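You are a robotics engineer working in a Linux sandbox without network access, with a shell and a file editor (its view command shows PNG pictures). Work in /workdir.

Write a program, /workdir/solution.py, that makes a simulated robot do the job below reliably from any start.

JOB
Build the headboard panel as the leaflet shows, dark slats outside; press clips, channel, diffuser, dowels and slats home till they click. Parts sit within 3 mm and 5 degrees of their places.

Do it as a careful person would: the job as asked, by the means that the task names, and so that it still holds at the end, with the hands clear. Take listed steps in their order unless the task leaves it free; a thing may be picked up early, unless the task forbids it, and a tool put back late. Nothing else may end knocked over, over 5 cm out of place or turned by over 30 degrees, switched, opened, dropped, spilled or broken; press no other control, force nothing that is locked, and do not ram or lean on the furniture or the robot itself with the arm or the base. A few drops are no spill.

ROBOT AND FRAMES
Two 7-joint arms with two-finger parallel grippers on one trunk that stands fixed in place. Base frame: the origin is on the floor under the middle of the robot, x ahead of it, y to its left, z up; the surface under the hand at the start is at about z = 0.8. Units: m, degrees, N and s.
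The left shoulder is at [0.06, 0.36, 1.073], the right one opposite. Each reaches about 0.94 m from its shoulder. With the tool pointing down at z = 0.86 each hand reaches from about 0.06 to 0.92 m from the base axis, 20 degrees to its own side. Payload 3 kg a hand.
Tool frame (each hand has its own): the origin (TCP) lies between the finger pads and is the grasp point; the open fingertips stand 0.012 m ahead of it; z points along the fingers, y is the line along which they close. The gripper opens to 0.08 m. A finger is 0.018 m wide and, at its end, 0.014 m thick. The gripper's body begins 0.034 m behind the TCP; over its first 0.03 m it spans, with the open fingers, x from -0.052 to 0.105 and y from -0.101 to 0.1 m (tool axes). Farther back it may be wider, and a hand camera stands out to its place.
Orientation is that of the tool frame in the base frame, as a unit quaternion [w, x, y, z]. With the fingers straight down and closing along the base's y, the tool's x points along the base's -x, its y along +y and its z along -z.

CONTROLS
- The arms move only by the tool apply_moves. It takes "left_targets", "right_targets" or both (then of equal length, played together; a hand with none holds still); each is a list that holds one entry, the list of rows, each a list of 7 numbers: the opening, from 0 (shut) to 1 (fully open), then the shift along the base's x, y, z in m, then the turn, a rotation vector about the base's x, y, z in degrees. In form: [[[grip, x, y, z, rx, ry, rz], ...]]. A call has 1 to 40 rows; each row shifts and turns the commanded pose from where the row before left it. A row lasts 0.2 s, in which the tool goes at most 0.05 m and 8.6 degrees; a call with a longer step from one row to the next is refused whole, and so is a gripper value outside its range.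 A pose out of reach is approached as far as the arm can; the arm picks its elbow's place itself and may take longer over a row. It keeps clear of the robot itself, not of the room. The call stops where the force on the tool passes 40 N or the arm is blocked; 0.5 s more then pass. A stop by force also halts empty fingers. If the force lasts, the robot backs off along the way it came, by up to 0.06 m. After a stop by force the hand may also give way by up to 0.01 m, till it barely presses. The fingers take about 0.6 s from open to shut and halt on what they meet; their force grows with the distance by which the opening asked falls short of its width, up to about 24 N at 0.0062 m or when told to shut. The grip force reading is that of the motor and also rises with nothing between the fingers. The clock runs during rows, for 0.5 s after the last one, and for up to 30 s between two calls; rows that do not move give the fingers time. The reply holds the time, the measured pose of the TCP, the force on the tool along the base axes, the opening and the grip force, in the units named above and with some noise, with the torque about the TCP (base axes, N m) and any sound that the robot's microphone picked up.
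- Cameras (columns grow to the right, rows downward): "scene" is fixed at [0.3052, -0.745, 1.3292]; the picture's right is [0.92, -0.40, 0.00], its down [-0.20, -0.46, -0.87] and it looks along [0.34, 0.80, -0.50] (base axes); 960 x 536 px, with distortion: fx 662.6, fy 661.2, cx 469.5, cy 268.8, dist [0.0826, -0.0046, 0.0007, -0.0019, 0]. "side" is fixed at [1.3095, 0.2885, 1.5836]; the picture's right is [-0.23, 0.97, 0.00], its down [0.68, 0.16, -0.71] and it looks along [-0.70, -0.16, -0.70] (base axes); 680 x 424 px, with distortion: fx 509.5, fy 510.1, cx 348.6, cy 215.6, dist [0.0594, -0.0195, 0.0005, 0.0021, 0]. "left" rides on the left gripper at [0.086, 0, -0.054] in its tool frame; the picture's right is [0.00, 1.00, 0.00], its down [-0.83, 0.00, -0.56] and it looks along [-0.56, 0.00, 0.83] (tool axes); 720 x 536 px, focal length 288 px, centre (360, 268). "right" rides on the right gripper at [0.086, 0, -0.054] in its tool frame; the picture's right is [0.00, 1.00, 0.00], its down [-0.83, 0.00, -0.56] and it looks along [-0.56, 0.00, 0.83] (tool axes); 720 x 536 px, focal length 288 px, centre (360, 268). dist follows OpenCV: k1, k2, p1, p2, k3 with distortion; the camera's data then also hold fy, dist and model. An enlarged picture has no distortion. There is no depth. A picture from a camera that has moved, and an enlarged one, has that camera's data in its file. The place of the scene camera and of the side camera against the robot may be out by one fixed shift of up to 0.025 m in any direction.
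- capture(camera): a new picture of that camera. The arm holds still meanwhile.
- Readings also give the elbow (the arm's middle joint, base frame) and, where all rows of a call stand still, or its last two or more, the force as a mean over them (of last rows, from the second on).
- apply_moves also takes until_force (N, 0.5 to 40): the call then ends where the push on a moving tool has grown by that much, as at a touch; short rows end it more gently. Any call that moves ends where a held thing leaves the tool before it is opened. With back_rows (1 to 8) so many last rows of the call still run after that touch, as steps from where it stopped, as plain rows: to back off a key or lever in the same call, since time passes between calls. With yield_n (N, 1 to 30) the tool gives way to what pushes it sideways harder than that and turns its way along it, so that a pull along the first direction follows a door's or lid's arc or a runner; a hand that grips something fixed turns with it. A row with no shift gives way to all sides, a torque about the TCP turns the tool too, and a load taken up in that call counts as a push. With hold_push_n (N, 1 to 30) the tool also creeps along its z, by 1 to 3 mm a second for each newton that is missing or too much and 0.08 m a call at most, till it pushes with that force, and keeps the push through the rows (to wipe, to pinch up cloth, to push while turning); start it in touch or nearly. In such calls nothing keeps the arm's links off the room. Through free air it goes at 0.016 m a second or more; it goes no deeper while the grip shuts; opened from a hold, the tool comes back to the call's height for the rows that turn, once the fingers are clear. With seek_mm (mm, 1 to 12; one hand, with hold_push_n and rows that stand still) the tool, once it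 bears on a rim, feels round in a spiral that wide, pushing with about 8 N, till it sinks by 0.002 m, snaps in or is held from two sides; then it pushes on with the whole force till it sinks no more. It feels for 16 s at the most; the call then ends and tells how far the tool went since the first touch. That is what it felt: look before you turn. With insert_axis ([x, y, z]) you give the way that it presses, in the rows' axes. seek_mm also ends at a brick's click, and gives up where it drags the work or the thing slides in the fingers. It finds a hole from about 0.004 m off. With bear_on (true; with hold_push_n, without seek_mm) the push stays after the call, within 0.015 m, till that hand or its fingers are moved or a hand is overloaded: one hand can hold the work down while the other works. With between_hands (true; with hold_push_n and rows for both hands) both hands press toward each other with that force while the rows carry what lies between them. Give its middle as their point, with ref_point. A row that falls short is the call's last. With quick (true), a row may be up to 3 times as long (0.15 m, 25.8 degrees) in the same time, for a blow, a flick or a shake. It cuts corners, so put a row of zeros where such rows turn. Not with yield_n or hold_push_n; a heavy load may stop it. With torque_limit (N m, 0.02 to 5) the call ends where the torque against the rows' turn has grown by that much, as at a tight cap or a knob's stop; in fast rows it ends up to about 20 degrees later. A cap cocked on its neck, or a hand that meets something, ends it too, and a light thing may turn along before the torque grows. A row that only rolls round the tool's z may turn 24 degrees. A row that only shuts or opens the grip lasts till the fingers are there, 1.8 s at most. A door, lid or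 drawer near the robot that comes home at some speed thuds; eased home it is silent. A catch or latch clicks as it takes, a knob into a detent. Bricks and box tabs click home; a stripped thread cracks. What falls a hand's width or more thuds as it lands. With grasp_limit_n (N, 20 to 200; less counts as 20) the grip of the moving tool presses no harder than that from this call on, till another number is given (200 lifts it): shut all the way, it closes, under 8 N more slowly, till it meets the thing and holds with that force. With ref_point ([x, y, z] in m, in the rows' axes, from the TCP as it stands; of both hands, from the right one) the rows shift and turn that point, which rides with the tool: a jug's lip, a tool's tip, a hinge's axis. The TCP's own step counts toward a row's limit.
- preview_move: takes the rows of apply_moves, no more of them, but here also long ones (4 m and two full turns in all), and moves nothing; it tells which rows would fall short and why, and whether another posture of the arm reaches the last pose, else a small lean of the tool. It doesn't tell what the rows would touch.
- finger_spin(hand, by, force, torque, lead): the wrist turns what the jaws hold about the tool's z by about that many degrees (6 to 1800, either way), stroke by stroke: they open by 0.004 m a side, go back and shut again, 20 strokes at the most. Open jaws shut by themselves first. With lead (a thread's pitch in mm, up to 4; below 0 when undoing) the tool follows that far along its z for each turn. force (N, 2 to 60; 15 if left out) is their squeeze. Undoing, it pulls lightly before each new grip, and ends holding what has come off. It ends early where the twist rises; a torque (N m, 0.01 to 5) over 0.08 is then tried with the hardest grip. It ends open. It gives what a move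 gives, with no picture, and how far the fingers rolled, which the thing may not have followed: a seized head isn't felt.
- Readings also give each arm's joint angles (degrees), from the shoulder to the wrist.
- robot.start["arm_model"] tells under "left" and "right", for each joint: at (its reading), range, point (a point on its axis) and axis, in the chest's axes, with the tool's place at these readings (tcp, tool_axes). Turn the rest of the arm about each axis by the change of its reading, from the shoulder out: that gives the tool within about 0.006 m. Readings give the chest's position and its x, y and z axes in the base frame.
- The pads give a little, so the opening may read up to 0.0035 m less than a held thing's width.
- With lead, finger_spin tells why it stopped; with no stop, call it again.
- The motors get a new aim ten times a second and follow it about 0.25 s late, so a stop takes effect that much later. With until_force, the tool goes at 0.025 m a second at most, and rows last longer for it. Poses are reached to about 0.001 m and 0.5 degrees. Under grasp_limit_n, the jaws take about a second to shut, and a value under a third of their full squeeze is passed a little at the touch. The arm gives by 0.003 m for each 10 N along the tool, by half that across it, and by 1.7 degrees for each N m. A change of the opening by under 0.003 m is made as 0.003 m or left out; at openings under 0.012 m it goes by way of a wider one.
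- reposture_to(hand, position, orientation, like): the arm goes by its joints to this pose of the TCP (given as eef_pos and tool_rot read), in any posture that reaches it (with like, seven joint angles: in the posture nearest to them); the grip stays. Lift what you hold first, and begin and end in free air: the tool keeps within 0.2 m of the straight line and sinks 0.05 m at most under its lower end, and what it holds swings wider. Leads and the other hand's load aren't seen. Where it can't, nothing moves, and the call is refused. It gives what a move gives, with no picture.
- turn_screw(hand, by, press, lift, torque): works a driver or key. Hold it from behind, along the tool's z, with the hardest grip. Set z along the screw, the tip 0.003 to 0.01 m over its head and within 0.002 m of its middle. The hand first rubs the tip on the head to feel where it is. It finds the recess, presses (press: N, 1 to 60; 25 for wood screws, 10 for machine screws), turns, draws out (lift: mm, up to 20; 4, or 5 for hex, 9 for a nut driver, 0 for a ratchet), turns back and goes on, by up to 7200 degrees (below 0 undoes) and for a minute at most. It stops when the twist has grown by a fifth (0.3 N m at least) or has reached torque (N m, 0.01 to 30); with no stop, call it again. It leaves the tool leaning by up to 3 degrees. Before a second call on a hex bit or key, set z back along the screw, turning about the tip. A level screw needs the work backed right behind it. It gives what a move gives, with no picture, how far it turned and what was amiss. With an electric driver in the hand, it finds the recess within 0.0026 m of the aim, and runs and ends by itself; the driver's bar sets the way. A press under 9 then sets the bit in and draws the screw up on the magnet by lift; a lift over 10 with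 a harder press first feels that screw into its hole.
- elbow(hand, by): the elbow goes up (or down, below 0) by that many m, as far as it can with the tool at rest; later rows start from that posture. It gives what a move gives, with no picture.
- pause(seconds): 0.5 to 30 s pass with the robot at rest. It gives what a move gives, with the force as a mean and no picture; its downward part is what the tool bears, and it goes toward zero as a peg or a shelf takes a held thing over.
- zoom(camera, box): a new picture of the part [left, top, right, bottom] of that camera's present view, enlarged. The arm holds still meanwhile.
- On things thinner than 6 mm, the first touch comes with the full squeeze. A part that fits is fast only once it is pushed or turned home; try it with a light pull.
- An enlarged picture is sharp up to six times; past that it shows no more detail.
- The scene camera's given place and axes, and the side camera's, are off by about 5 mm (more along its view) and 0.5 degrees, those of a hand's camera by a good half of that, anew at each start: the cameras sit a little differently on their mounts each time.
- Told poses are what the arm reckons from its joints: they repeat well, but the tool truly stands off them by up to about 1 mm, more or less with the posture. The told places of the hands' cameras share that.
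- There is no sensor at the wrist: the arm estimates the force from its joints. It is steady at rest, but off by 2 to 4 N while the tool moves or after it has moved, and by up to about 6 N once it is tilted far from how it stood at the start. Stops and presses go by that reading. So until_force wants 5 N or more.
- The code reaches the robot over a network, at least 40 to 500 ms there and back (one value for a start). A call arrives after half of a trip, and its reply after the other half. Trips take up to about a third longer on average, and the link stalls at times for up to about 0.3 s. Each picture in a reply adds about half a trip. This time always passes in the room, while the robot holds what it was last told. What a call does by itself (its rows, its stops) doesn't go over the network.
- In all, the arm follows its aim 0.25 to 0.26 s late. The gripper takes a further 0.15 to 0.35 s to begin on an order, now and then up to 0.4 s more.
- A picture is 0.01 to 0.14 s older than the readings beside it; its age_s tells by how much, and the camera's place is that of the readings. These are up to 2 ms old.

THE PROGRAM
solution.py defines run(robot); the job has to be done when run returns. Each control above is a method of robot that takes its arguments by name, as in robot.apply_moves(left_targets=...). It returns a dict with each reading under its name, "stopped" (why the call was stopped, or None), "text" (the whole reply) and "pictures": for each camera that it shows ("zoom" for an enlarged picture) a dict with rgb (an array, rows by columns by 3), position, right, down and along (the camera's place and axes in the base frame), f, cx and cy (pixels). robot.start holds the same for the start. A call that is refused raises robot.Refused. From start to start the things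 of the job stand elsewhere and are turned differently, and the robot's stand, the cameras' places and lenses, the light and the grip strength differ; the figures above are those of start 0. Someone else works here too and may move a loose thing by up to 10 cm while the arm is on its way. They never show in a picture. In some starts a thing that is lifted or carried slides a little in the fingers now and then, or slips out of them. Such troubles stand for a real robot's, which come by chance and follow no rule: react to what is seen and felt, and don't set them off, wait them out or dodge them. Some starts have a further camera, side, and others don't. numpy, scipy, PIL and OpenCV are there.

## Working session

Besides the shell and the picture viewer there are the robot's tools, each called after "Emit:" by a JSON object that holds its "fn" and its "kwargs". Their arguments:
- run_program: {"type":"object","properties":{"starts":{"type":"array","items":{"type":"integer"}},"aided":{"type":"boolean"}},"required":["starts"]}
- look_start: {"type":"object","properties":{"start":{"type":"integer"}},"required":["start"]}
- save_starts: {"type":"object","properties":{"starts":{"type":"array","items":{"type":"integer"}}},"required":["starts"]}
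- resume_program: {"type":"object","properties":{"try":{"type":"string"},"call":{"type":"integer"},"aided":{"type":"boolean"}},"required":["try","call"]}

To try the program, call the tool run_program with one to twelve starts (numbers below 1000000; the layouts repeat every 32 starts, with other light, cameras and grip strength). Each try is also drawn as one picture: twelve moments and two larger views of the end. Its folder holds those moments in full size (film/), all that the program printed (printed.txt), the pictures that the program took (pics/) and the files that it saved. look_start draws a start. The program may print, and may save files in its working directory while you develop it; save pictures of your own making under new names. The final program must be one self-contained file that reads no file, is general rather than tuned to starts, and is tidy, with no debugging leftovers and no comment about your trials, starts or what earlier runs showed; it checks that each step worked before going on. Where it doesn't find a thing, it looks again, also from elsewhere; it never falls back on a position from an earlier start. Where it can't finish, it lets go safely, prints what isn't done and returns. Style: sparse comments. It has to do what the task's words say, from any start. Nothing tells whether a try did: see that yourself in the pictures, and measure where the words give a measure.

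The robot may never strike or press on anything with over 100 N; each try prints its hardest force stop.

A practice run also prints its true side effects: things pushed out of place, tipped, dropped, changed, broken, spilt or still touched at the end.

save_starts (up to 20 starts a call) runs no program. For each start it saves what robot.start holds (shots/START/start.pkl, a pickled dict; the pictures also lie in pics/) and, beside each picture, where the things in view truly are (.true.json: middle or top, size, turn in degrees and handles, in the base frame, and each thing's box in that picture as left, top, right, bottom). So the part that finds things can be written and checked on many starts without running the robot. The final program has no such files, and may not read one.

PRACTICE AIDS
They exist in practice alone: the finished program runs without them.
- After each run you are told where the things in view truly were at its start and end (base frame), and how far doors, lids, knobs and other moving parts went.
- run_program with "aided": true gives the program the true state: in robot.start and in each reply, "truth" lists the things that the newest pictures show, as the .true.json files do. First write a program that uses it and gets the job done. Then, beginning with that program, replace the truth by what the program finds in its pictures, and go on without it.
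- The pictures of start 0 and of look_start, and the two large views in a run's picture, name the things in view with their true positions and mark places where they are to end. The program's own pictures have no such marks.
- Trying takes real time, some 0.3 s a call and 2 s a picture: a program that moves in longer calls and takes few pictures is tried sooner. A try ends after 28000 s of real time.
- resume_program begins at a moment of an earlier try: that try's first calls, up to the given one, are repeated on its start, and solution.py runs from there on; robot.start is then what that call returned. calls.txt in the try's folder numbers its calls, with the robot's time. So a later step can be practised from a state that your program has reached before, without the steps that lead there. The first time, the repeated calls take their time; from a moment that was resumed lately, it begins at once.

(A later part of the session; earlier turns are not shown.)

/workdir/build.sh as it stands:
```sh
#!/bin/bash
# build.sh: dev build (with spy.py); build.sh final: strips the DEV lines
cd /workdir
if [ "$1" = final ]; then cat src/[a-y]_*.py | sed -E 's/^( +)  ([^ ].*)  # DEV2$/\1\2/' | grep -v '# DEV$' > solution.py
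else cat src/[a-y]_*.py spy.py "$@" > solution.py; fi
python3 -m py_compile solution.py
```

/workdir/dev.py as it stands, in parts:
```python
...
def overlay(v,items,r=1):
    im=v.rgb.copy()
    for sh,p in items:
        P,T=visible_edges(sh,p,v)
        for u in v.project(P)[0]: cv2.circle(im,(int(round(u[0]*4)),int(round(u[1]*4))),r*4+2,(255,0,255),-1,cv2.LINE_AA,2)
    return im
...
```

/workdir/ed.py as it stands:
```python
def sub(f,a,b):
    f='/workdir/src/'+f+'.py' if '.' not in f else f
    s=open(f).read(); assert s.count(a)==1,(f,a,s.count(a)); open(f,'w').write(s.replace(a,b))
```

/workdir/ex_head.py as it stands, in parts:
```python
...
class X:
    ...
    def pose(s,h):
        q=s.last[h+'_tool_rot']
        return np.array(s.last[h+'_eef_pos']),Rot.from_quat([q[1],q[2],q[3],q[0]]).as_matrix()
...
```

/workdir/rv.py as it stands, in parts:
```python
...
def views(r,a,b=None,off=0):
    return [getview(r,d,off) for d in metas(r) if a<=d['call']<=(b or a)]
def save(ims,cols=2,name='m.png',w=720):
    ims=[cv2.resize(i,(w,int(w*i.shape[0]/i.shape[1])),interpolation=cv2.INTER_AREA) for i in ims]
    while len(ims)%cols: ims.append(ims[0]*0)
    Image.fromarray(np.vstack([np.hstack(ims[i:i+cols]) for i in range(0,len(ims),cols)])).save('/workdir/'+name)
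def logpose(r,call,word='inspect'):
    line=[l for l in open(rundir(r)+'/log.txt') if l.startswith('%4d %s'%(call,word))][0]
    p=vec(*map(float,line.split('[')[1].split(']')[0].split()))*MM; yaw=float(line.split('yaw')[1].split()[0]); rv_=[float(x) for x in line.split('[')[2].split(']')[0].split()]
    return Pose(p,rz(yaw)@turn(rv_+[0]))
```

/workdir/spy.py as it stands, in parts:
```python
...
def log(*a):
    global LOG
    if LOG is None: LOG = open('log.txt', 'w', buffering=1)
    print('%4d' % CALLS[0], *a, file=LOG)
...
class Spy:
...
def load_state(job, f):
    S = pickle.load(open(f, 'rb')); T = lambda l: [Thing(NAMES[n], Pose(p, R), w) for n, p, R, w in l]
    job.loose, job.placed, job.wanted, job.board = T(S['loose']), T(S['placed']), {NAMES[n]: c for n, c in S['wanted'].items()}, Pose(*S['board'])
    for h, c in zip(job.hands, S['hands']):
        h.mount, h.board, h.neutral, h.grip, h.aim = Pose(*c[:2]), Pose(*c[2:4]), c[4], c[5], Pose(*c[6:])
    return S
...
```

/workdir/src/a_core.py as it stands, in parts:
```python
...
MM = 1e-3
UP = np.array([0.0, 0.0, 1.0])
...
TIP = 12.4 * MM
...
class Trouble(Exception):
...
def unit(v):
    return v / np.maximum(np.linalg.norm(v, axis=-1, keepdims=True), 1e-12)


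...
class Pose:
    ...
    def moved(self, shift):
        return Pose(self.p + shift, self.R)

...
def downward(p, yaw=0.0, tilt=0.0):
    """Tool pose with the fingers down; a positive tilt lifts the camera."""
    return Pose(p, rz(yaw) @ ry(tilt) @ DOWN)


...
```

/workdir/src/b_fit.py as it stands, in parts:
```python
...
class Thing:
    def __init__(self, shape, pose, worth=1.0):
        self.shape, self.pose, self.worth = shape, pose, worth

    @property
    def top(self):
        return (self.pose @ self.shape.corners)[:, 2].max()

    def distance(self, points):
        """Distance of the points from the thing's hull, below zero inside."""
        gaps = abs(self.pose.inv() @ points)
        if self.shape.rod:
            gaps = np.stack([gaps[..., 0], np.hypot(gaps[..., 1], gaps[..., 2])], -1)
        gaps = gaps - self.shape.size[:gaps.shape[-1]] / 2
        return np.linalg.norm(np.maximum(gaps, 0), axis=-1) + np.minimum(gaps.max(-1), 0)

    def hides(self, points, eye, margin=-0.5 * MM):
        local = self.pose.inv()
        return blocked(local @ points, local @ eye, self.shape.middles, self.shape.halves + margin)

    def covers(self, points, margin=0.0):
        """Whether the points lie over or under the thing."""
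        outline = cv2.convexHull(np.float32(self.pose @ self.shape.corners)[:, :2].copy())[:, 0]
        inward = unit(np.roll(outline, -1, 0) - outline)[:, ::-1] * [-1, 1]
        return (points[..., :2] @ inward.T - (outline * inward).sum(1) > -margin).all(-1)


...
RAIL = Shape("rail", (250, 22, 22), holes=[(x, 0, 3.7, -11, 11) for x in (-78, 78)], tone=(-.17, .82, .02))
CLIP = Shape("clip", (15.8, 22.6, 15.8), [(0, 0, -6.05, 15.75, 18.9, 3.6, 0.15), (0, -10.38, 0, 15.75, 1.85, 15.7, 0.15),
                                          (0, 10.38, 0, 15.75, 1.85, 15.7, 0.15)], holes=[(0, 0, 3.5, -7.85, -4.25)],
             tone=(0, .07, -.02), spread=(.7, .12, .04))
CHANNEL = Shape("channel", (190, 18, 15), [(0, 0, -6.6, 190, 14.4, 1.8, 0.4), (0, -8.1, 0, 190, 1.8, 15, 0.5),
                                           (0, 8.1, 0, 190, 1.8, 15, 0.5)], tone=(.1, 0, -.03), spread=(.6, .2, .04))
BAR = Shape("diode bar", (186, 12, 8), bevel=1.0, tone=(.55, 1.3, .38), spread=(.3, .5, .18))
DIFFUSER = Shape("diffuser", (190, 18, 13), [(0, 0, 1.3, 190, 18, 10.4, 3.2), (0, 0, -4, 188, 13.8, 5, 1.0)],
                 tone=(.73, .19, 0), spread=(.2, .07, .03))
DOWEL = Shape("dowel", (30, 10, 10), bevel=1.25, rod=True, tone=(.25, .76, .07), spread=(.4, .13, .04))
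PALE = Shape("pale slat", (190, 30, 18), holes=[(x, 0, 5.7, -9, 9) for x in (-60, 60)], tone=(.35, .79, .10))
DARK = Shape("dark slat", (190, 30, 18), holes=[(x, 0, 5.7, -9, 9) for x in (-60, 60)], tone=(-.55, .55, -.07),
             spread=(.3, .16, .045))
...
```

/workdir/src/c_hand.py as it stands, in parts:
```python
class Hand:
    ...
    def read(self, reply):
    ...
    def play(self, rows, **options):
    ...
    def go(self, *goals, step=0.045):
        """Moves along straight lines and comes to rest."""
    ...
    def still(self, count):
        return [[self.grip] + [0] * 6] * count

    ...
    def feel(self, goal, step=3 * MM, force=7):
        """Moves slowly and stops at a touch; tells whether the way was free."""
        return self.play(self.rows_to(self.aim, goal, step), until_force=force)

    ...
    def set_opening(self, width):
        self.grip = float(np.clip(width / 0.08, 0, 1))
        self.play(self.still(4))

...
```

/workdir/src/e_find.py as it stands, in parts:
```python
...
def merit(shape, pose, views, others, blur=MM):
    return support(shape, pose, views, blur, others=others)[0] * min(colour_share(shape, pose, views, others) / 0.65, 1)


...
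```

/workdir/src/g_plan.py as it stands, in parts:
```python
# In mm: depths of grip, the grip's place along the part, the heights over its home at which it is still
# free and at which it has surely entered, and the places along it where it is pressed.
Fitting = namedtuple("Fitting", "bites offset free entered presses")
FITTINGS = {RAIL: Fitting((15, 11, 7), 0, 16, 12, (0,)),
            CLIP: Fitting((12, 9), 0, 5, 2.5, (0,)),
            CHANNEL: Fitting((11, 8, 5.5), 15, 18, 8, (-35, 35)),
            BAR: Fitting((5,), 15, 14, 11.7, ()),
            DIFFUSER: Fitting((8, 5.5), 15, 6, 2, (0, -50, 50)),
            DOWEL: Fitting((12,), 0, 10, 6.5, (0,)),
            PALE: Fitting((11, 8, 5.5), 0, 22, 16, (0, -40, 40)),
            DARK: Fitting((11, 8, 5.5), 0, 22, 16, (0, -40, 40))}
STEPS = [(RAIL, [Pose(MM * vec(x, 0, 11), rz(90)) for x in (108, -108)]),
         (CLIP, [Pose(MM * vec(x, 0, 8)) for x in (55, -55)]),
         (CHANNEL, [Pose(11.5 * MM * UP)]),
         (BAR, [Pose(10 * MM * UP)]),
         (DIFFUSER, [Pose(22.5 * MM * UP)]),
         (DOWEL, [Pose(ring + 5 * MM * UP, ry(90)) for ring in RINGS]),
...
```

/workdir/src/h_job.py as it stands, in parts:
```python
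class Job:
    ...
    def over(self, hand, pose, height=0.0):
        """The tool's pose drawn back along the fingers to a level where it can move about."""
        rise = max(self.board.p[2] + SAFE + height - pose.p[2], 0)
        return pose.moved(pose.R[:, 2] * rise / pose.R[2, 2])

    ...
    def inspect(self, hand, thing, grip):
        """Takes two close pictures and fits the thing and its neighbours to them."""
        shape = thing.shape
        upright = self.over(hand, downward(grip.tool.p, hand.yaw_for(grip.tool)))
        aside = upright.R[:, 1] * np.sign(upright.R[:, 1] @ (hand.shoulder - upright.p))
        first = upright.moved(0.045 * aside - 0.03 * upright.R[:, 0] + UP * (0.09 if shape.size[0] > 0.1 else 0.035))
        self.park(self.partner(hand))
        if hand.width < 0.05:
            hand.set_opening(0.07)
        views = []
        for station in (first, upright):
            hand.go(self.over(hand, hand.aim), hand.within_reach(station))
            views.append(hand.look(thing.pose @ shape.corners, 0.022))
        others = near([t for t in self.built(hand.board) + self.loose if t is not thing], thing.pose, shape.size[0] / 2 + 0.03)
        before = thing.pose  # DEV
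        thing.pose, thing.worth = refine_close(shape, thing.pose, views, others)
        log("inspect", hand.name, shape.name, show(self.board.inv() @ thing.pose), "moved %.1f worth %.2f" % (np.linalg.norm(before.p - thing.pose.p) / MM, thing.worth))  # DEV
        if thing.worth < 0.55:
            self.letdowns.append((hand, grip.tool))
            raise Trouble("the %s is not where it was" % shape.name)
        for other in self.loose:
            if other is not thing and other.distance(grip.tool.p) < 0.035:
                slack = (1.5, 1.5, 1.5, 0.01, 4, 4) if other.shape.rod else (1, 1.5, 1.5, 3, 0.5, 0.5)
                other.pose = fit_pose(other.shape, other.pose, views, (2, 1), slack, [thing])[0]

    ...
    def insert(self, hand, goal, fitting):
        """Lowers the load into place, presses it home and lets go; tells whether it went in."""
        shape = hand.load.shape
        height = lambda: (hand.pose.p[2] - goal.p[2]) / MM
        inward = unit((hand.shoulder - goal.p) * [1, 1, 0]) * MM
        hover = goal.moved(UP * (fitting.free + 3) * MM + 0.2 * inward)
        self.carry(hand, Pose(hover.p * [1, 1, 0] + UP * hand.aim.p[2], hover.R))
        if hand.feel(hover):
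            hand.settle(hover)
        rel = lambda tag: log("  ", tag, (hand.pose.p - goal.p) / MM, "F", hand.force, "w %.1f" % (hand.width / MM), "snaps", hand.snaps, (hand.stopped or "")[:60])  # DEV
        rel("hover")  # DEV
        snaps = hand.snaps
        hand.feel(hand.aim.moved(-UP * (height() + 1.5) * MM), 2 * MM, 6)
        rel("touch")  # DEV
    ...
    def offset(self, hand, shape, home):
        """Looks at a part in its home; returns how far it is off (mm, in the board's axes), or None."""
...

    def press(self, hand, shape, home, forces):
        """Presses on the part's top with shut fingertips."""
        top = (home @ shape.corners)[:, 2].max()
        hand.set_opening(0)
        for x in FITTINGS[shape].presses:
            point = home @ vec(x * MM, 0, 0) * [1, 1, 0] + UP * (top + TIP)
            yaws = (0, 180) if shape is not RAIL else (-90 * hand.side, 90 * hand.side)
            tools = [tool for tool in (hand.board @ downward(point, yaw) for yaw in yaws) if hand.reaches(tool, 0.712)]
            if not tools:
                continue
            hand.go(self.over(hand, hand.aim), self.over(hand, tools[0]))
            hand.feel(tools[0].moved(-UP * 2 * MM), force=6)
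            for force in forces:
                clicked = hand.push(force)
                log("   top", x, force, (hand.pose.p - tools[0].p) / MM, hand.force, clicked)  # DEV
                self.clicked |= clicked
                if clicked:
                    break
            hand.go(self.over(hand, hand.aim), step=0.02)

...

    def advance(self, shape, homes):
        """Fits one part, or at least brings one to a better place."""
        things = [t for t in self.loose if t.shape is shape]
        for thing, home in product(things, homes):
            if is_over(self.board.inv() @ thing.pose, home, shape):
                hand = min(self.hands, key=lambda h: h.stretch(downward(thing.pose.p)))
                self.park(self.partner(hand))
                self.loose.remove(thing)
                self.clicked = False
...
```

```bash
cd /workdir && for s in 1 7 10 11 12; do echo == $s; awk '/advance clip 2/{p=1} /advance diode|top -35/{p=0} p' runs/017_start$s/log.txt | grep -E "push|touch|held|hover|plan" | cut -c1-110 | tail -13; done
```

```text
== 1
 173 held right clip [0.3 0.  8.6] -> [-0.1 -0.   8.9] turn [-0.1 -0.4 -0. ] worth 0.92
 181    hover [-0.1 -0.1  7.9] F [ 2.4  2.7 -1.1] w 22.1 snaps 1 
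 182    touch [0.4 0.1 1.2] F [2.  1.2 0.5] w 22.1 snaps 1 stopped in row 5 (right hand): the force on the too
 183    push 14 [0.6 0.1 1. ] F [-2.2 -0.4 15.2] w 22.1 snaps 1 
 184    push 20 [0.6 0.2 0.9] F [-2.   0.3 20.5] w 22.1 snaps 1 
 185    push 26 [ 0.3 -0.1 -0.5] F [-3.9 -1.5 26. ] w 22.1 snaps 2 
 195 plan right channel direct score 11.9 margin 4.1 opening 28.0 [  90.4 -177.8   -3.9] yaw -10.3 rv [ 0.7 -0
 205 held right channel [-15.1   0.    8.8] -> [-15.2  -0.1   8.8] turn [0.1 0.3 0.2] worth 0.89
 213    hover [-0.1 -0.5 20.6] F [ 2.1  2.  -2.2] w 17.3 snaps 2 
 214    touch [ 0.3 -0.2  0.5] F [ 2.5  3.5 -0.7] w 17.3 snaps 2 stopped in row 12 (right hand): the force on 
 215    push 14 [0.4 0.1 0.1] F [-0.7  1.6 13.4] w 17.3 snaps 2 
 216    push 20 [ 0.6  0.2 -0. ] F [-2.3  0.5 18.9] w 17.3 snaps 2 
 217    push 26 [ 0.6  0.1 -0.5] F [-3.   0.8 25.3] w 17.3 snaps 2 
== 7
 192    push 20 [ 0.2  0.2 -0.5] F [-0.4 -1.7 19.8] w 22.0 snaps 1 
 202 plan right clip direct score 11.9 margin 5.0 opening 32.7 [-136.5 -265.5   -0.7] yaw -27.9 rv [-0.  -0.2]
 211 held right clip [-0.7  0.   8.5] -> [-0.8 -0.   8.5] turn [ 0.1 -0.7 -0.1] worth 0.92
 219    hover [ 0.3 -0.5  7.5] F [ 1.  -1.8  3.1] w 22.0 snaps 1 
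 220    touch [0.2 0.1 0.7] F [ 0.3 -1.6  7.3] w 22.0 snaps 1 
 221    push 14 [ 0.2 -0.1  0.5] F [ 1.2 -1.2 14.6] w 22.0 snaps 1 
 222    push 20 [ 0.2 -0.3 -0.6] F [-0.4  0.6 19.6] w 22.0 snaps 2 
 232 plan right channel direct score 12.0 margin 3.5 opening 26.5 [ 117.4 -179.9   -0.9] yaw -3.0 rv [0.6 0. ]
 240 held right channel [-14.7   0.    9.2] -> [-14.3   0.    9.3] turn [-0.  -0.2 -0.2] worth 0.89
 248    hover [-0.6  0.4 20.9] F [ 1.5 -1.   1.9] w 17.0 snaps 2 
 249    touch [-0.3  0.   1. ] F [ 2.2 -0.4  2.2] w 17.0 snaps 2 stopped in row 12 (right hand): the force on 
 250    push 14 [0.2 0.1 0.6] F [ 1.7 -1.6 13.1] w 17.0 snaps 2 
 251    push 20 [ 0.2 -0.3 -0.3] F [ 0.4 -3.1 20. ] w 17.0 snaps 3 
== 10
 150    push 14 [0.3 0.1 1.2] F [ 1.   1.8 13.6] w 22.0 snaps 0 
 151    push 20 [-0.4 -0.1  0.1] F [-1.6 -1.  18.9] w 22.0 snaps 1 
 161 plan right clip direct score 11.9 margin 5.0 opening 32.7 [-132.9 -254.2   -1.6] yaw -25.4 rv [ 0. -0.]
 169 held right clip [-0.1  0.   8.6] -> [-0.6  0.   9. ] turn [-0.3 -0.5  0.1] worth 0.92
 171    hover [-0.1 -0.2  7.8] F [ 2.8 -1.3  2.9] w 22.0 snaps 1 
 172    touch [ 0.4 -0.1  1. ] F [ 2.3 -0.3  6.1] w 22.0 snaps 1 
 173    push 14 [0.5 0.1 0.9] F [ 1.6 -1.  13.4] w 22.0 snaps 1 
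 174    push 20 [-0.3  0.  -0. ] F [-1.1 -3.2 20. ] w 22.0 snaps 2 
 184 plan right channel direct score 11.0 margin 5.0 opening 28.0 [  19.2 -186.6   -0.3] yaw -0.2 rv [ 5.  -0.
 192 held right channel [-15.4   0.   11.4] -> [-15.6   0.1  10.5] turn [0.5 0.4 0.1] worth 0.83
 200    hover [ 0.1  0.2 20.9] F [ 2.3 -0.6  0.1] w 17.1 snaps 2 
 201    touch [0.2 0.1 0.8] F [0.3 0.5 3.6] w 17.1 snaps 2 
 202    push 14 [-0.1 -0.3 -0.5] F [-0.9 -3.1 12.8] w 17.1 snaps 3 
== 11
 153    push 20 [-0.2 -0.  -0.3] F [-4.5 -3.9 20. ] w 22.1 snaps 1 
 163 plan right clip direct score 6.9 margin 1.1 opening 32.6 [ -88.3 -197.1   -2.1] yaw 76.0 rv [0. 0.]
 172 held right clip [0.2 0.  7.9] -> [-0.3 -0.   8. ] turn [ 0.1 -0.3 -0.1] worth 0.92
 180    hover [ 0.2 -0.   8.7] F [-0.6 -1.1 -3.5] w 22.1 snaps 1 
 181    touch [ 0.  -0.1  0.8] F [-0.9 -1.4 -2.5] w 22.1 snaps 1 stopped in row 6 (right hand): the force on t
 182    push 14 [ 0.   0.2 -0.6] F [-0.4 -2.7 11.9] w 22.1 snaps 2 
 192 plan right channel direct score 12.0 margin 5.0 opening 28.0 [  19.6 -185.1   -1.2] yaw 0.1 rv [0.9 0.2]
 200 held right channel [-14.9   0.    9.2] -> [-14.5  -0.1   9.9] turn [ 0.2 -0.1  0.2] worth 0.92
 207    hover [-0.1 -0.2 21.7] F [ 0.4 -1.8 -1.9] w 17.2 snaps 2 
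 208    touch [-0.4  0.2  0.9] F [-0.1 -3.1 -1.6] w 17.2 snaps 2 stopped in row 12 (right hand): the force on 
 209    push 14 [-0.1  0.6  0.5] F [ 0.7 -5.3 13.4] w 17.2 snaps 2 
 210    push 20 [0.  0.6 0.4] F [-1.5 -5.3 19.9] w 17.2 snaps 2 
 211    push 26 [ 0.1  0.5 -1.7] F [-1.  -5.8 23.9] w 17.2 snaps 2 
== 12
 162 plan right clip direct score 11.9 margin 5.0 opening 32.6 [ -88.1 -195.9   -2. ] yaw 11.4 rv [ 0.  -0.4]
 171 held right clip [-0.5 -0.   8.3] -> [-0.9  0.   8.8] turn [-0.2 -0.3  0.1] worth 0.92
 177    hover [-0.3 -0.2  8.2] F [-1.9 -2.3 -1.3] w 21.8 snaps 1 
 178    touch [ 0.1 -0.1  3.2] F [-0.6 -2.  -1. ] w 21.8 snaps 1 stopped in row 4 (right hand): the force on t
 180    push 14 [0.5 0.3 0.9] F [-3.5 -0.7 15.1] w 21.8 snaps 1 
 181    push 20 [0.2 0.1 0.1] F [-2.3 -3.5 20.9] w 21.8 snaps 2 
 191 plan right channel direct score 12.0 margin 4.0 opening 28.0 [  20.1 -185.8   -3. ] yaw -0.0 rv [ 3.7 -0.
 198 held right channel [-15.2   0.    9.5] -> [-14.9  -0.1   8.4] turn [-0.1  0.5  0.2] worth 0.91
 201    hover [-0.1 -0.2 20.6] F [-1.2 -0.4  1.2] w 17.0 snaps 2 
 202    touch [-0.3 -0.4  1.1] F [-3.6 -0.4  0.1] w 17.0 snaps 2 stopped in row 12 (right hand): the force on 
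 203    push 14 [ 0.2 -0.2  0.6] F [-1.5 -2.7 13.2] w 17.0 snaps 2 
 204    push 20 [ 0.3 -0.2  0.3] F [-2.2 -3.8 19.7] w 17.0 snaps 2 
 205    push 26 [ 0.4 -0.   0.1] F [-3.8 -5.2 25.8] w 17.0 snaps 2 
```

```bash
cd /workdir && cat > ex7.py <<'E'


def run(robot):
    robot = Spy(robot); job = Job(robot)
    f = open('/workdir/resume.txt').read().strip()
    load_state(job, f)
    hand = job.hands[0]; hand.aim = hand.pose; hand.grip = .6
    home = STEPS[2][1][0]
    hand.set_opening(0)
    tool = hand.board @ downward(UP * (19 * MM + TIP))
    hand.go(job.over(hand, tool))
    hand.feel(tool.moved(-UP * 2 * MM), force=6)
    log('touch', (hand.pose.p - tool.p) / MM, hand.force)
    for k in range(16):
        ok = hand.play([[0, 0, 0, -1 * MM, 0, 0, 0]] + hand.still(2))
        log(k, (hand.pose.p - tool.p) / MM, hand.force, hand.snaps, hand.stopped)
        if not ok or hand.snaps: break
    hand.aim = hand.pose
    hand.go(job.over(hand, tool))
    if not hand.snaps:
        hand.feel(tool.moved(-UP * 2 * MM), force=6)
        ok = hand.play([[0, 0, 0, -3 * MM, 0, 0, 0]] * 10)
        log('fast', (hand.pose.p - tool.p) / MM, hand.force, hand.snaps, hand.text)
        hand.aim = hand.pose
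        hand.go(job.over(hand, tool))
    job.offset(hand, CHANNEL, home)
E
ls runs/017_start12/state*; echo /workdir/runs/017_start12/state_0186.pkl > resume.txt; ./build.sh ex7.py
```

```text
runs/017_start12/state_0075.pkl
runs/017_start12/state_0099.pkl
runs/017_start12/state_0128.pkl
runs/017_start12/state_0157.pkl
runs/017_start12/state_0186.pkl
runs/017_start12/state_0240.pkl
runs/017_start12/state_0256.pkl
runs/017_start12/state_0273.pkl
runs/017_start12/state_0289.pkl
runs/017_start12/state_0305.pkl
runs/017_start12/state_0348.pkl
runs/017_start12/state_0362.pkl
runs/017_start12/state_0378.pkl
runs/017_start12/state_0394.pkl
runs/017_start12/state_0410.pkl
runs/017_start12/state_0426.pkl
runs/017_start12/state_0441.pkl
runs/017_start12/state_0457.pkl
```

Emit:
{"fn": "resume_program", "kwargs": {"try": "017_start12", "call": 209}}

```text
start 12: the program ran to its end; ended at 410 s after 18 calls; force stops 0; side effects: none; picture: runs/018_start12/film.png
truly, at the start (base frame, m): oak edge rail middle [0.54, -0.345, 0.82], turned 0.0 degrees; oak edge rail middle [0.54, -0.4, 0.82], turned 0.0 degrees; yellow diode bar middle [0.575, -0.237, 0.813], turned -90.0 degrees; steel channel clip middle [0.452, -0.195, 0.817], turned -79.0 degrees; steel channel clip middle [0.429, -0.237, 0.817], turned -87.0 degrees; aluminium light channel middle [0.575, -0.185, 0.816], turned -90.0 degrees; opal diffuser middle [0.575, -0.289, 0.815], turned -90.0 degrees; slat dowel middle [0.395, 0.475, 0.805], turned -107.0 degrees; slat dowel middle [0.441, 0.467, 0.805], turned -124.0 degrees; slat dowel middle [0.461, 0.384, 0.814], turned -74.0 degrees; slat dowel middle [0.491, 0.476, 0.805], turned 114.0 degrees; slat dowel middle [0.447,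 0.187, 0.814], turned 13.0 degrees; slat dowel middle [0.378, 0.399, 0.805], turned 173.0 degrees; slat dowel middle [0.399, -0.093, 0.814], turned -5.0 degrees; slat dowel middle [0.368, 0.037, 0.805], turned 54.0 degrees; pale oak slat middle [0.552, 0.475, 0.815], turned -6.0 degrees
truly, at the end (base frame, m): oak edge rail middle [0.433, 0.0, 0.838], turned 90.0 degrees; oak edge rail middle [0.648, 0.001, 0.838], turned 90.0 degrees; yellow diode bar middle [0.575, -0.237, 0.813], turned -90.0 degrees; steel channel clip middle [0.486, 0.001, 0.835], turned -90.0 degrees; steel channel clip middle [0.596, 0.001, 0.835], turned -90.0 degrees; aluminium light channel middle [0.541, 0.001, 0.839], turned -90.0 degrees; opal diffuser middle [0.575, -0.289, 0.815], turned -90.0 degrees; slat dowel middle [0.395, 0.475, 0.805], turned -107.0 degrees; slat dowel middle [0.441, 0.467, 0.805], turned -124.0 degrees; slat dowel middle [0.462, 0.383, 0.814], turned -75.0 degrees; slat dowel middle [0.491, 0.476, 0.805], turned 114.0 degrees; slat dowel middle [0.448, 0.187, 0.814], turned 13.0 degrees; slat dowel middle [0.378, 0.399, 0.805], turned 173.0 degrees; slat dowel middle [0.4, -0.093, 0.814], turned -5.0 degrees; slat dowel middle [0.368, 0.037, 0.805], turned 54.0 degrees; pale oak slat middle [0.552, 0.476, 0.815], turned -6.0 degrees
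```

```bash
cd /workdir; cut -c1-200 runs/018_start12/log.txt
```

```text
   3 touch [-0.3  0.1  1.3] [-1.6 -1.7  1. ]
   4 0 [-0.3  0.2  1.2] [-1.8 -1.8  2.6] 0 None
   5 1 [-0.3  0.2  1.1] [-2.2 -2.3  4.6] 0 None
   6 2 [-0.2  0.3  1. ] [-3.1 -2.8  6.6] 0 None
   7 3 [-0.2  0.3  0.9] [-3.7 -3.4  8.8] 0 None
   8 4 [-0.1  0.4  0.8] [-4.5 -4.  10.9] 0 None
   9 5 [-0.2  0.1  0.7] [-5.2 -4.5 13. ] 0 None
  10 6 [-0.1  0.2  0.6] [-5.9 -5.1 14.9] 0 None
  11 7 [-0.1  0.3  0.6] [-5.8 -5.  14.9] 0 None
  12 8 [-0.   0.3  0.6] [-6.7 -5.7 17.1] 0 None
  13 9 [0.1 0.4 0.4] [-7.5 -6.3 19.1] 0 None
  14 10 [-0.2  0.1 -0.5] [-7.9 -6.  18. ] 1 None
  18 board right [ 1.1  0.3 -0.1] yaw 0.05 q 0.58
  18 placed channel gaps [-0.3 -0.1 -0.4 -0.3  0.   0.3] worth 0.86 clicked False
```

```bash
cd /workdir && sed -n 3,12p runs/017_start7/log.txt | cut -c1-330; grep -A7 "advance diode" runs/017_start1/log.txt | head -12 | cut -c1-330;  grep survey runs/017_start1/log.txt | head -1 | cut -c1-330; grep -B6 "not right" runs/017_start12/log.txt | cut -c1-200; python3 - <<'E'
from rv import *
ims=[]
for r,c,sh in (('017_start7',78,RAIL),('017_start1',257,BAR)):
    V=views(r,c-2,c); B=V[0].board; g=B@logpose(r,c)
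    ims+=[overlay(v,[(sh,g)],0) for v in V]
save(ims)
E
```

```text
  74 survey [('rack', -115, 280, -13, 0.96), ('rail', 0, -400, -6, 0.92), ('rail', 38, -337, -7, 0.87), ('pale slat', 34, 385, -8, 0.93), ('pale slat', 34, 255, -8, 0.91), ('dark slat', 35, 190, -10, 0.92), ('dark slat', 35, 320, -10, 0.87), ('diode bar', 35, -237, -13, 0.9), ('diffuser', 36, -288, -5, 0.83), ('dowel', -141, 483
  74 --- advance rail 2 cpu 24
  78 inspect right rail [   0.5 -400.2   -5.3] yaw -0.2 rv [-0.5  0.6] moved 0.8 worth 0.58
  78 plan right rail direct score 12.0 margin 5.0 opening 32.0 [   0.6 -400.2    3.1] yaw -0.2 rv [-0.5  0.6]
  80 TROUBLE something is in the way of the fingers at the rail
 113 survey [('rack', -115, 280, -13, 0.96), ('rail', 29, -389, -7, 0.91), ('rail', 37, -337, -6, 0.87), ('pale slat', 35, 385, -8, 0.93), ('pale slat', 35, 255, -9, 0.91), ('dark slat', 35, 190, -10, 0.93), ('dark slat', 35, 320, -10, 0.87), ('diode bar', 35, -237, -13, 0.9), ('diffuser', 36, -289, -8, 0.84), ('dowel', -141, 48
 113 --- advance rail 2 cpu 45
 117 inspect right rail [  28.9 -390.8   -6.8] yaw 0.6 rv [-6.6  0.2] moved 1.3 worth 0.92
 117 plan right rail direct score 12.0 margin 5.0 opening 32.0 [  28.9 -389.8    1.5] yaw 0.6 rv [-6.6  0.2]
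 122 picked right rail width 21.7 of 22.0 off [ 0.1 -0.1 -0.6]
 252 --- advance diode bar 1 cpu 32
 257 inspect right diode bar [  63.8 -235.   -13.6] yaw -0.8 rv [5.2 1.2] moved 2.1 worth 0.34
 257 TROUBLE the diode bar is not where it was
 290 survey [('rack', -114, 280, -14, 0.96), ('pale slat', 36, 255, -10, 0.95), ('pale slat', 96, 360, -10, 0.89), ('dark slat', 23, 164, -10, 0.91), ('dark slat', 77, 451, -14, 0.89), ('diode bar', 19, -154, -14, 0.83), ('diffuser', 36, -288, -13, 0.88), ('dowel', -80, 289, -14, 0.87), ('dowel', -38, 362, -14, 0.84), ('dowel', 
 290 --- advance diode bar 1 cpu 37
 294 inspect right diode bar [  18.6 -154.7  -13.3] yaw 177.0 rv [-9.9 -0.8] moved 0.9 worth 0.89
 294 plan right diode bar move score 7.0 margin 3.5 opening 20.5 [   3.7 -155.1   -1.7] yaw -3.0 rv [9.9 0.8]
 299 picked right diode bar width 11.5 of 12.0 off [-0.4  0.2 -0.4]
 301 set down right diode bar [   1.4 -118.7    2.5] yaw 179.9 rv [-0. -0.] tilt -0
 306 --- advance diode bar 1 cpu 38
 311 inspect right diode bar [   1.9 -121.     2.6] yaw -179.8 rv [0.7 0.1] moved 2.3 worth 0.89
 311 plan right diode bar move score 7.0 margin 5.0 opening 22.0 [ -13.1 -120.9   14. ] yaw 0.2 rv [-0.7 -0.1]
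  74 survey [('rack', -115, 280, -14, 0.96), ('rail', -20, -408, -9, 0.91), ('rail', 0, -344, -9, 0.88), ('pale slat', 35, 255, -10, 0.95), ('pale slat', 96, 360, -10, 0.88), ('dark slat', 23, 164, -10, 0.9), ('dark slat', 77, 451, -14, 0.89), ('diode bar', 63, -235, -15, 0.92), ('diffuser', 35, -287, -8, 0.83), ('dowel', -81, 2
 298 picked right diode bar width 11.3 of 12.0 off [-0.4  0.1  0.8]
 300 set down right diode bar [  31.6 -239.8  -14.6] yaw 0.0 rv [-0. -0.] tilt -0
 305 --- advance diode bar 1 cpu 35
 310 inspect right diode bar [  30.8 -239.2  -12.5] yaw 0.1 rv [9.3 0.8] moved 2.2 worth 0.91
 310 plan right diode bar move score 7.0 margin 3.5 opening 22.0 [  15.9 -241.1   -1.1] yaw 0.1 rv [9.3 0.8]
 314 picked right diode bar width 0.0 of 12.0 off [-0.   0.3 -0.2]
 315 TROUBLE the grip on the diode bar is not right
```

View /workdir/m.png

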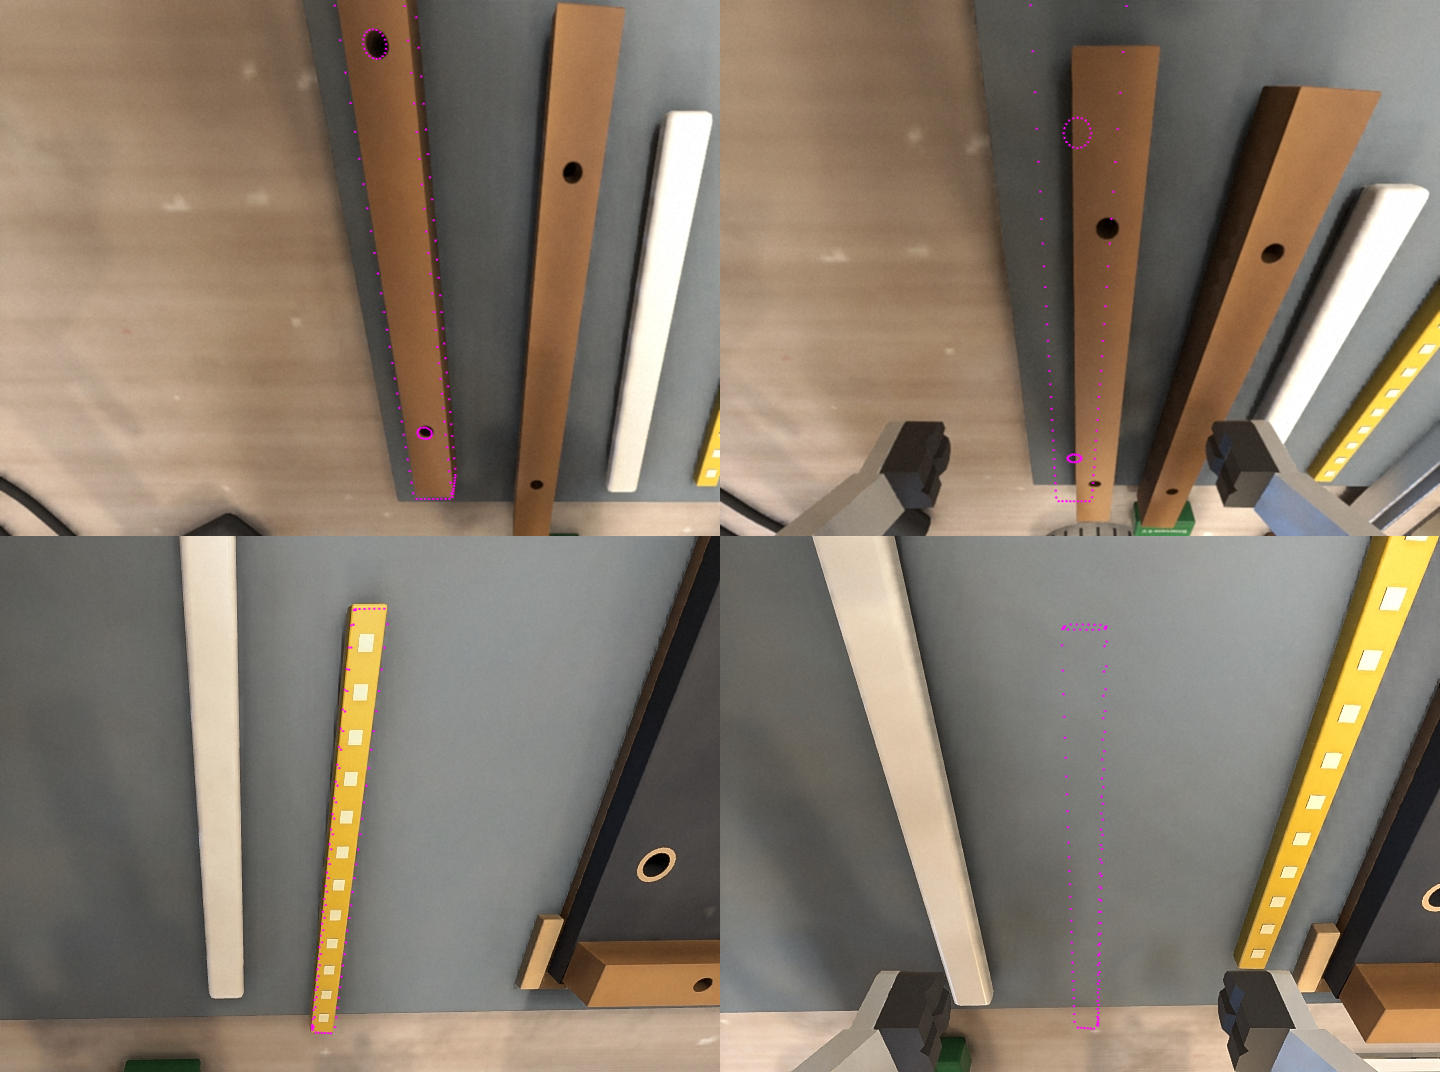

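```bash
cd /workdir && python3 - <<'E'
from ed import sub
sub('g_plan','''# In mm: depths of grip, the grip's place along the part, the heights over its home at which it is still
# free and at which it has surely entered, and the places along it where it is pressed.
Fitting = namedtuple("Fitting", "bites offset free entered presses")
FITTINGS = {RAIL: Fitting((15, 11, 7), 0, 16, 12, (0,)),
            CLIP: Fitting((12, 9), 0, 5, 2.5, (0,)),
            CHANNEL: Fitting((11, 8, 5.5), 15, 18, 8, (-35, 35)),
            BAR: Fitting((5,), 15, 14, 11.7, ()),
            DIFFUSER: Fitting((8, 5.5), 15, 6, 2, (0, -50, 50)),
            DOWEL: Fitting((12,), 0, 10, 6.5, (0,)),
            PALE: Fitting((11, 8, 5.5), 0, 22, 16, (0, -40, 40)),
            DARK: Fitting((11, 8, 5.5), 0, 22, 16, (0, -40, 40))}
''','''# In mm: depths of grip, the grip's place along the part, and the heights over its home at which it is
# still free and at which it has surely entered.
Fitting = namedtuple("Fitting", "bites offset free entered clicks")
FITTINGS = {RAIL: Fitting((15, 11, 7), 0, 16, 12, False),
            CLIP: Fitting((12, 9), 0, 5, 2.5, True),
            CHANNEL: Fitting((11, 8, 5.5), 15, 18, 8, True),
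            BAR: Fitting((5,), 15, 14, 11.7, False),
            DIFFUSER: Fitting((8, 5.5), 15, 6, 2.5, True),
            DOWEL: Fitting((12,), 0, 10, 6.5, True),
            PALE: Fitting((11, 8, 5.5), 0, 22, 16, True),
            DARK: Fitting((11, 8, 5.5), 0, 22, 16, True)}
''')
s=open('src/h_job.py').read()
a=s.index("    def press(self"); b=s.index("    def advance(self")
s=s[:a]+'''    def press(self, hand, shape, home, step):
        """Presses on the middle of the part with shut fingertips, ever harder till it clicks."""
        point = home.p * [1, 1, 0] + UP * (Thing(shape, home).top + TIP)
        tool = hand.board @ downward(point, -90 * hand.side if shape is RAIL else 0)
        hand.grip = 0.0
        hand.go(self.over(hand, hand.aim), self.over(hand, tool))
        hand.feel(tool.moved(-UP * 2 * MM), force=6)
        row, snaps = [0, *(step * (0.15 * hand.inward - UP)), 0, 0, 0], hand.snaps
        for _ in range(int(9 * MM / step) + 1 if FITTINGS[shape].clicks else 1):
            free = hand.play([row] * 3 + hand.still(1))
            log("   top", (hand.pose.p - tool.p) / MM, hand.force, hand.snaps, (hand.stopped or "")[:70])  # DEV
            if not free or hand.snaps > snaps:
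                break
        self.clicked |= hand.snaps > snaps
        hand.go(self.over(hand, tool), step=0.015)

    def secure(self, hand, shape, home):
        """Makes sure that the part is home, pressing it again if need be."""
        for step in (1.5 * MM, 3 * MM, 5 * MM, None):
            gaps = self.offset(hand, shape, home)
            if gaps is None or gaps[:2].max() > 2.8:
                break
            if gaps[2] < 2.2 and (self.clicked or not FITTINGS[shape].clicks or step is None):
                self.placed.append(Thing(shape, home))
                self.wanted[shape] -= 1
                return
            if step is not None and shape is not BAR:
                self.press(hand, shape, home, step)
        raise Trouble("the %s does not sit in its place" % shape.name)

'''+s[b:]
open('src/h_job.py','w').write(s)
sub('h_job',"        inward = unit((hand.shoulder - goal.p) * [1, 1, 0]) * MM\n","        inward = unit((hand.shoulder - goal.p) * [1, 1, 0]) * MM\n")
sub('c_hand','''    @property
    def holds(self):''','''    @property
    def inward(self):
        """The way against which the arm drifts when it presses down."""
        return unit((self.shoulder - self.pose.p) * [1, 1, 0])

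    @property
    def holds(self):''')
sub('h_job','''        if thing.worth < 0.55:''','''        if merit(shape, thing.pose, views[1:], others, 0.6 * MM) < 0.55:''')
sub('h_job','''"moved %.1f worth %.2f" % (np.linalg.norm(before.p - thing.pose.p) / MM, thing.worth))''','''"moved %.1f worth %.2f last %.2f" % (np.linalg.norm(before.p - thing.pose.p) / MM, thing.worth, merit(shape, thing.pose, views[1:], others, 0.6 * MM)))''')
E
./build.sh
```

```text
(no output)
```

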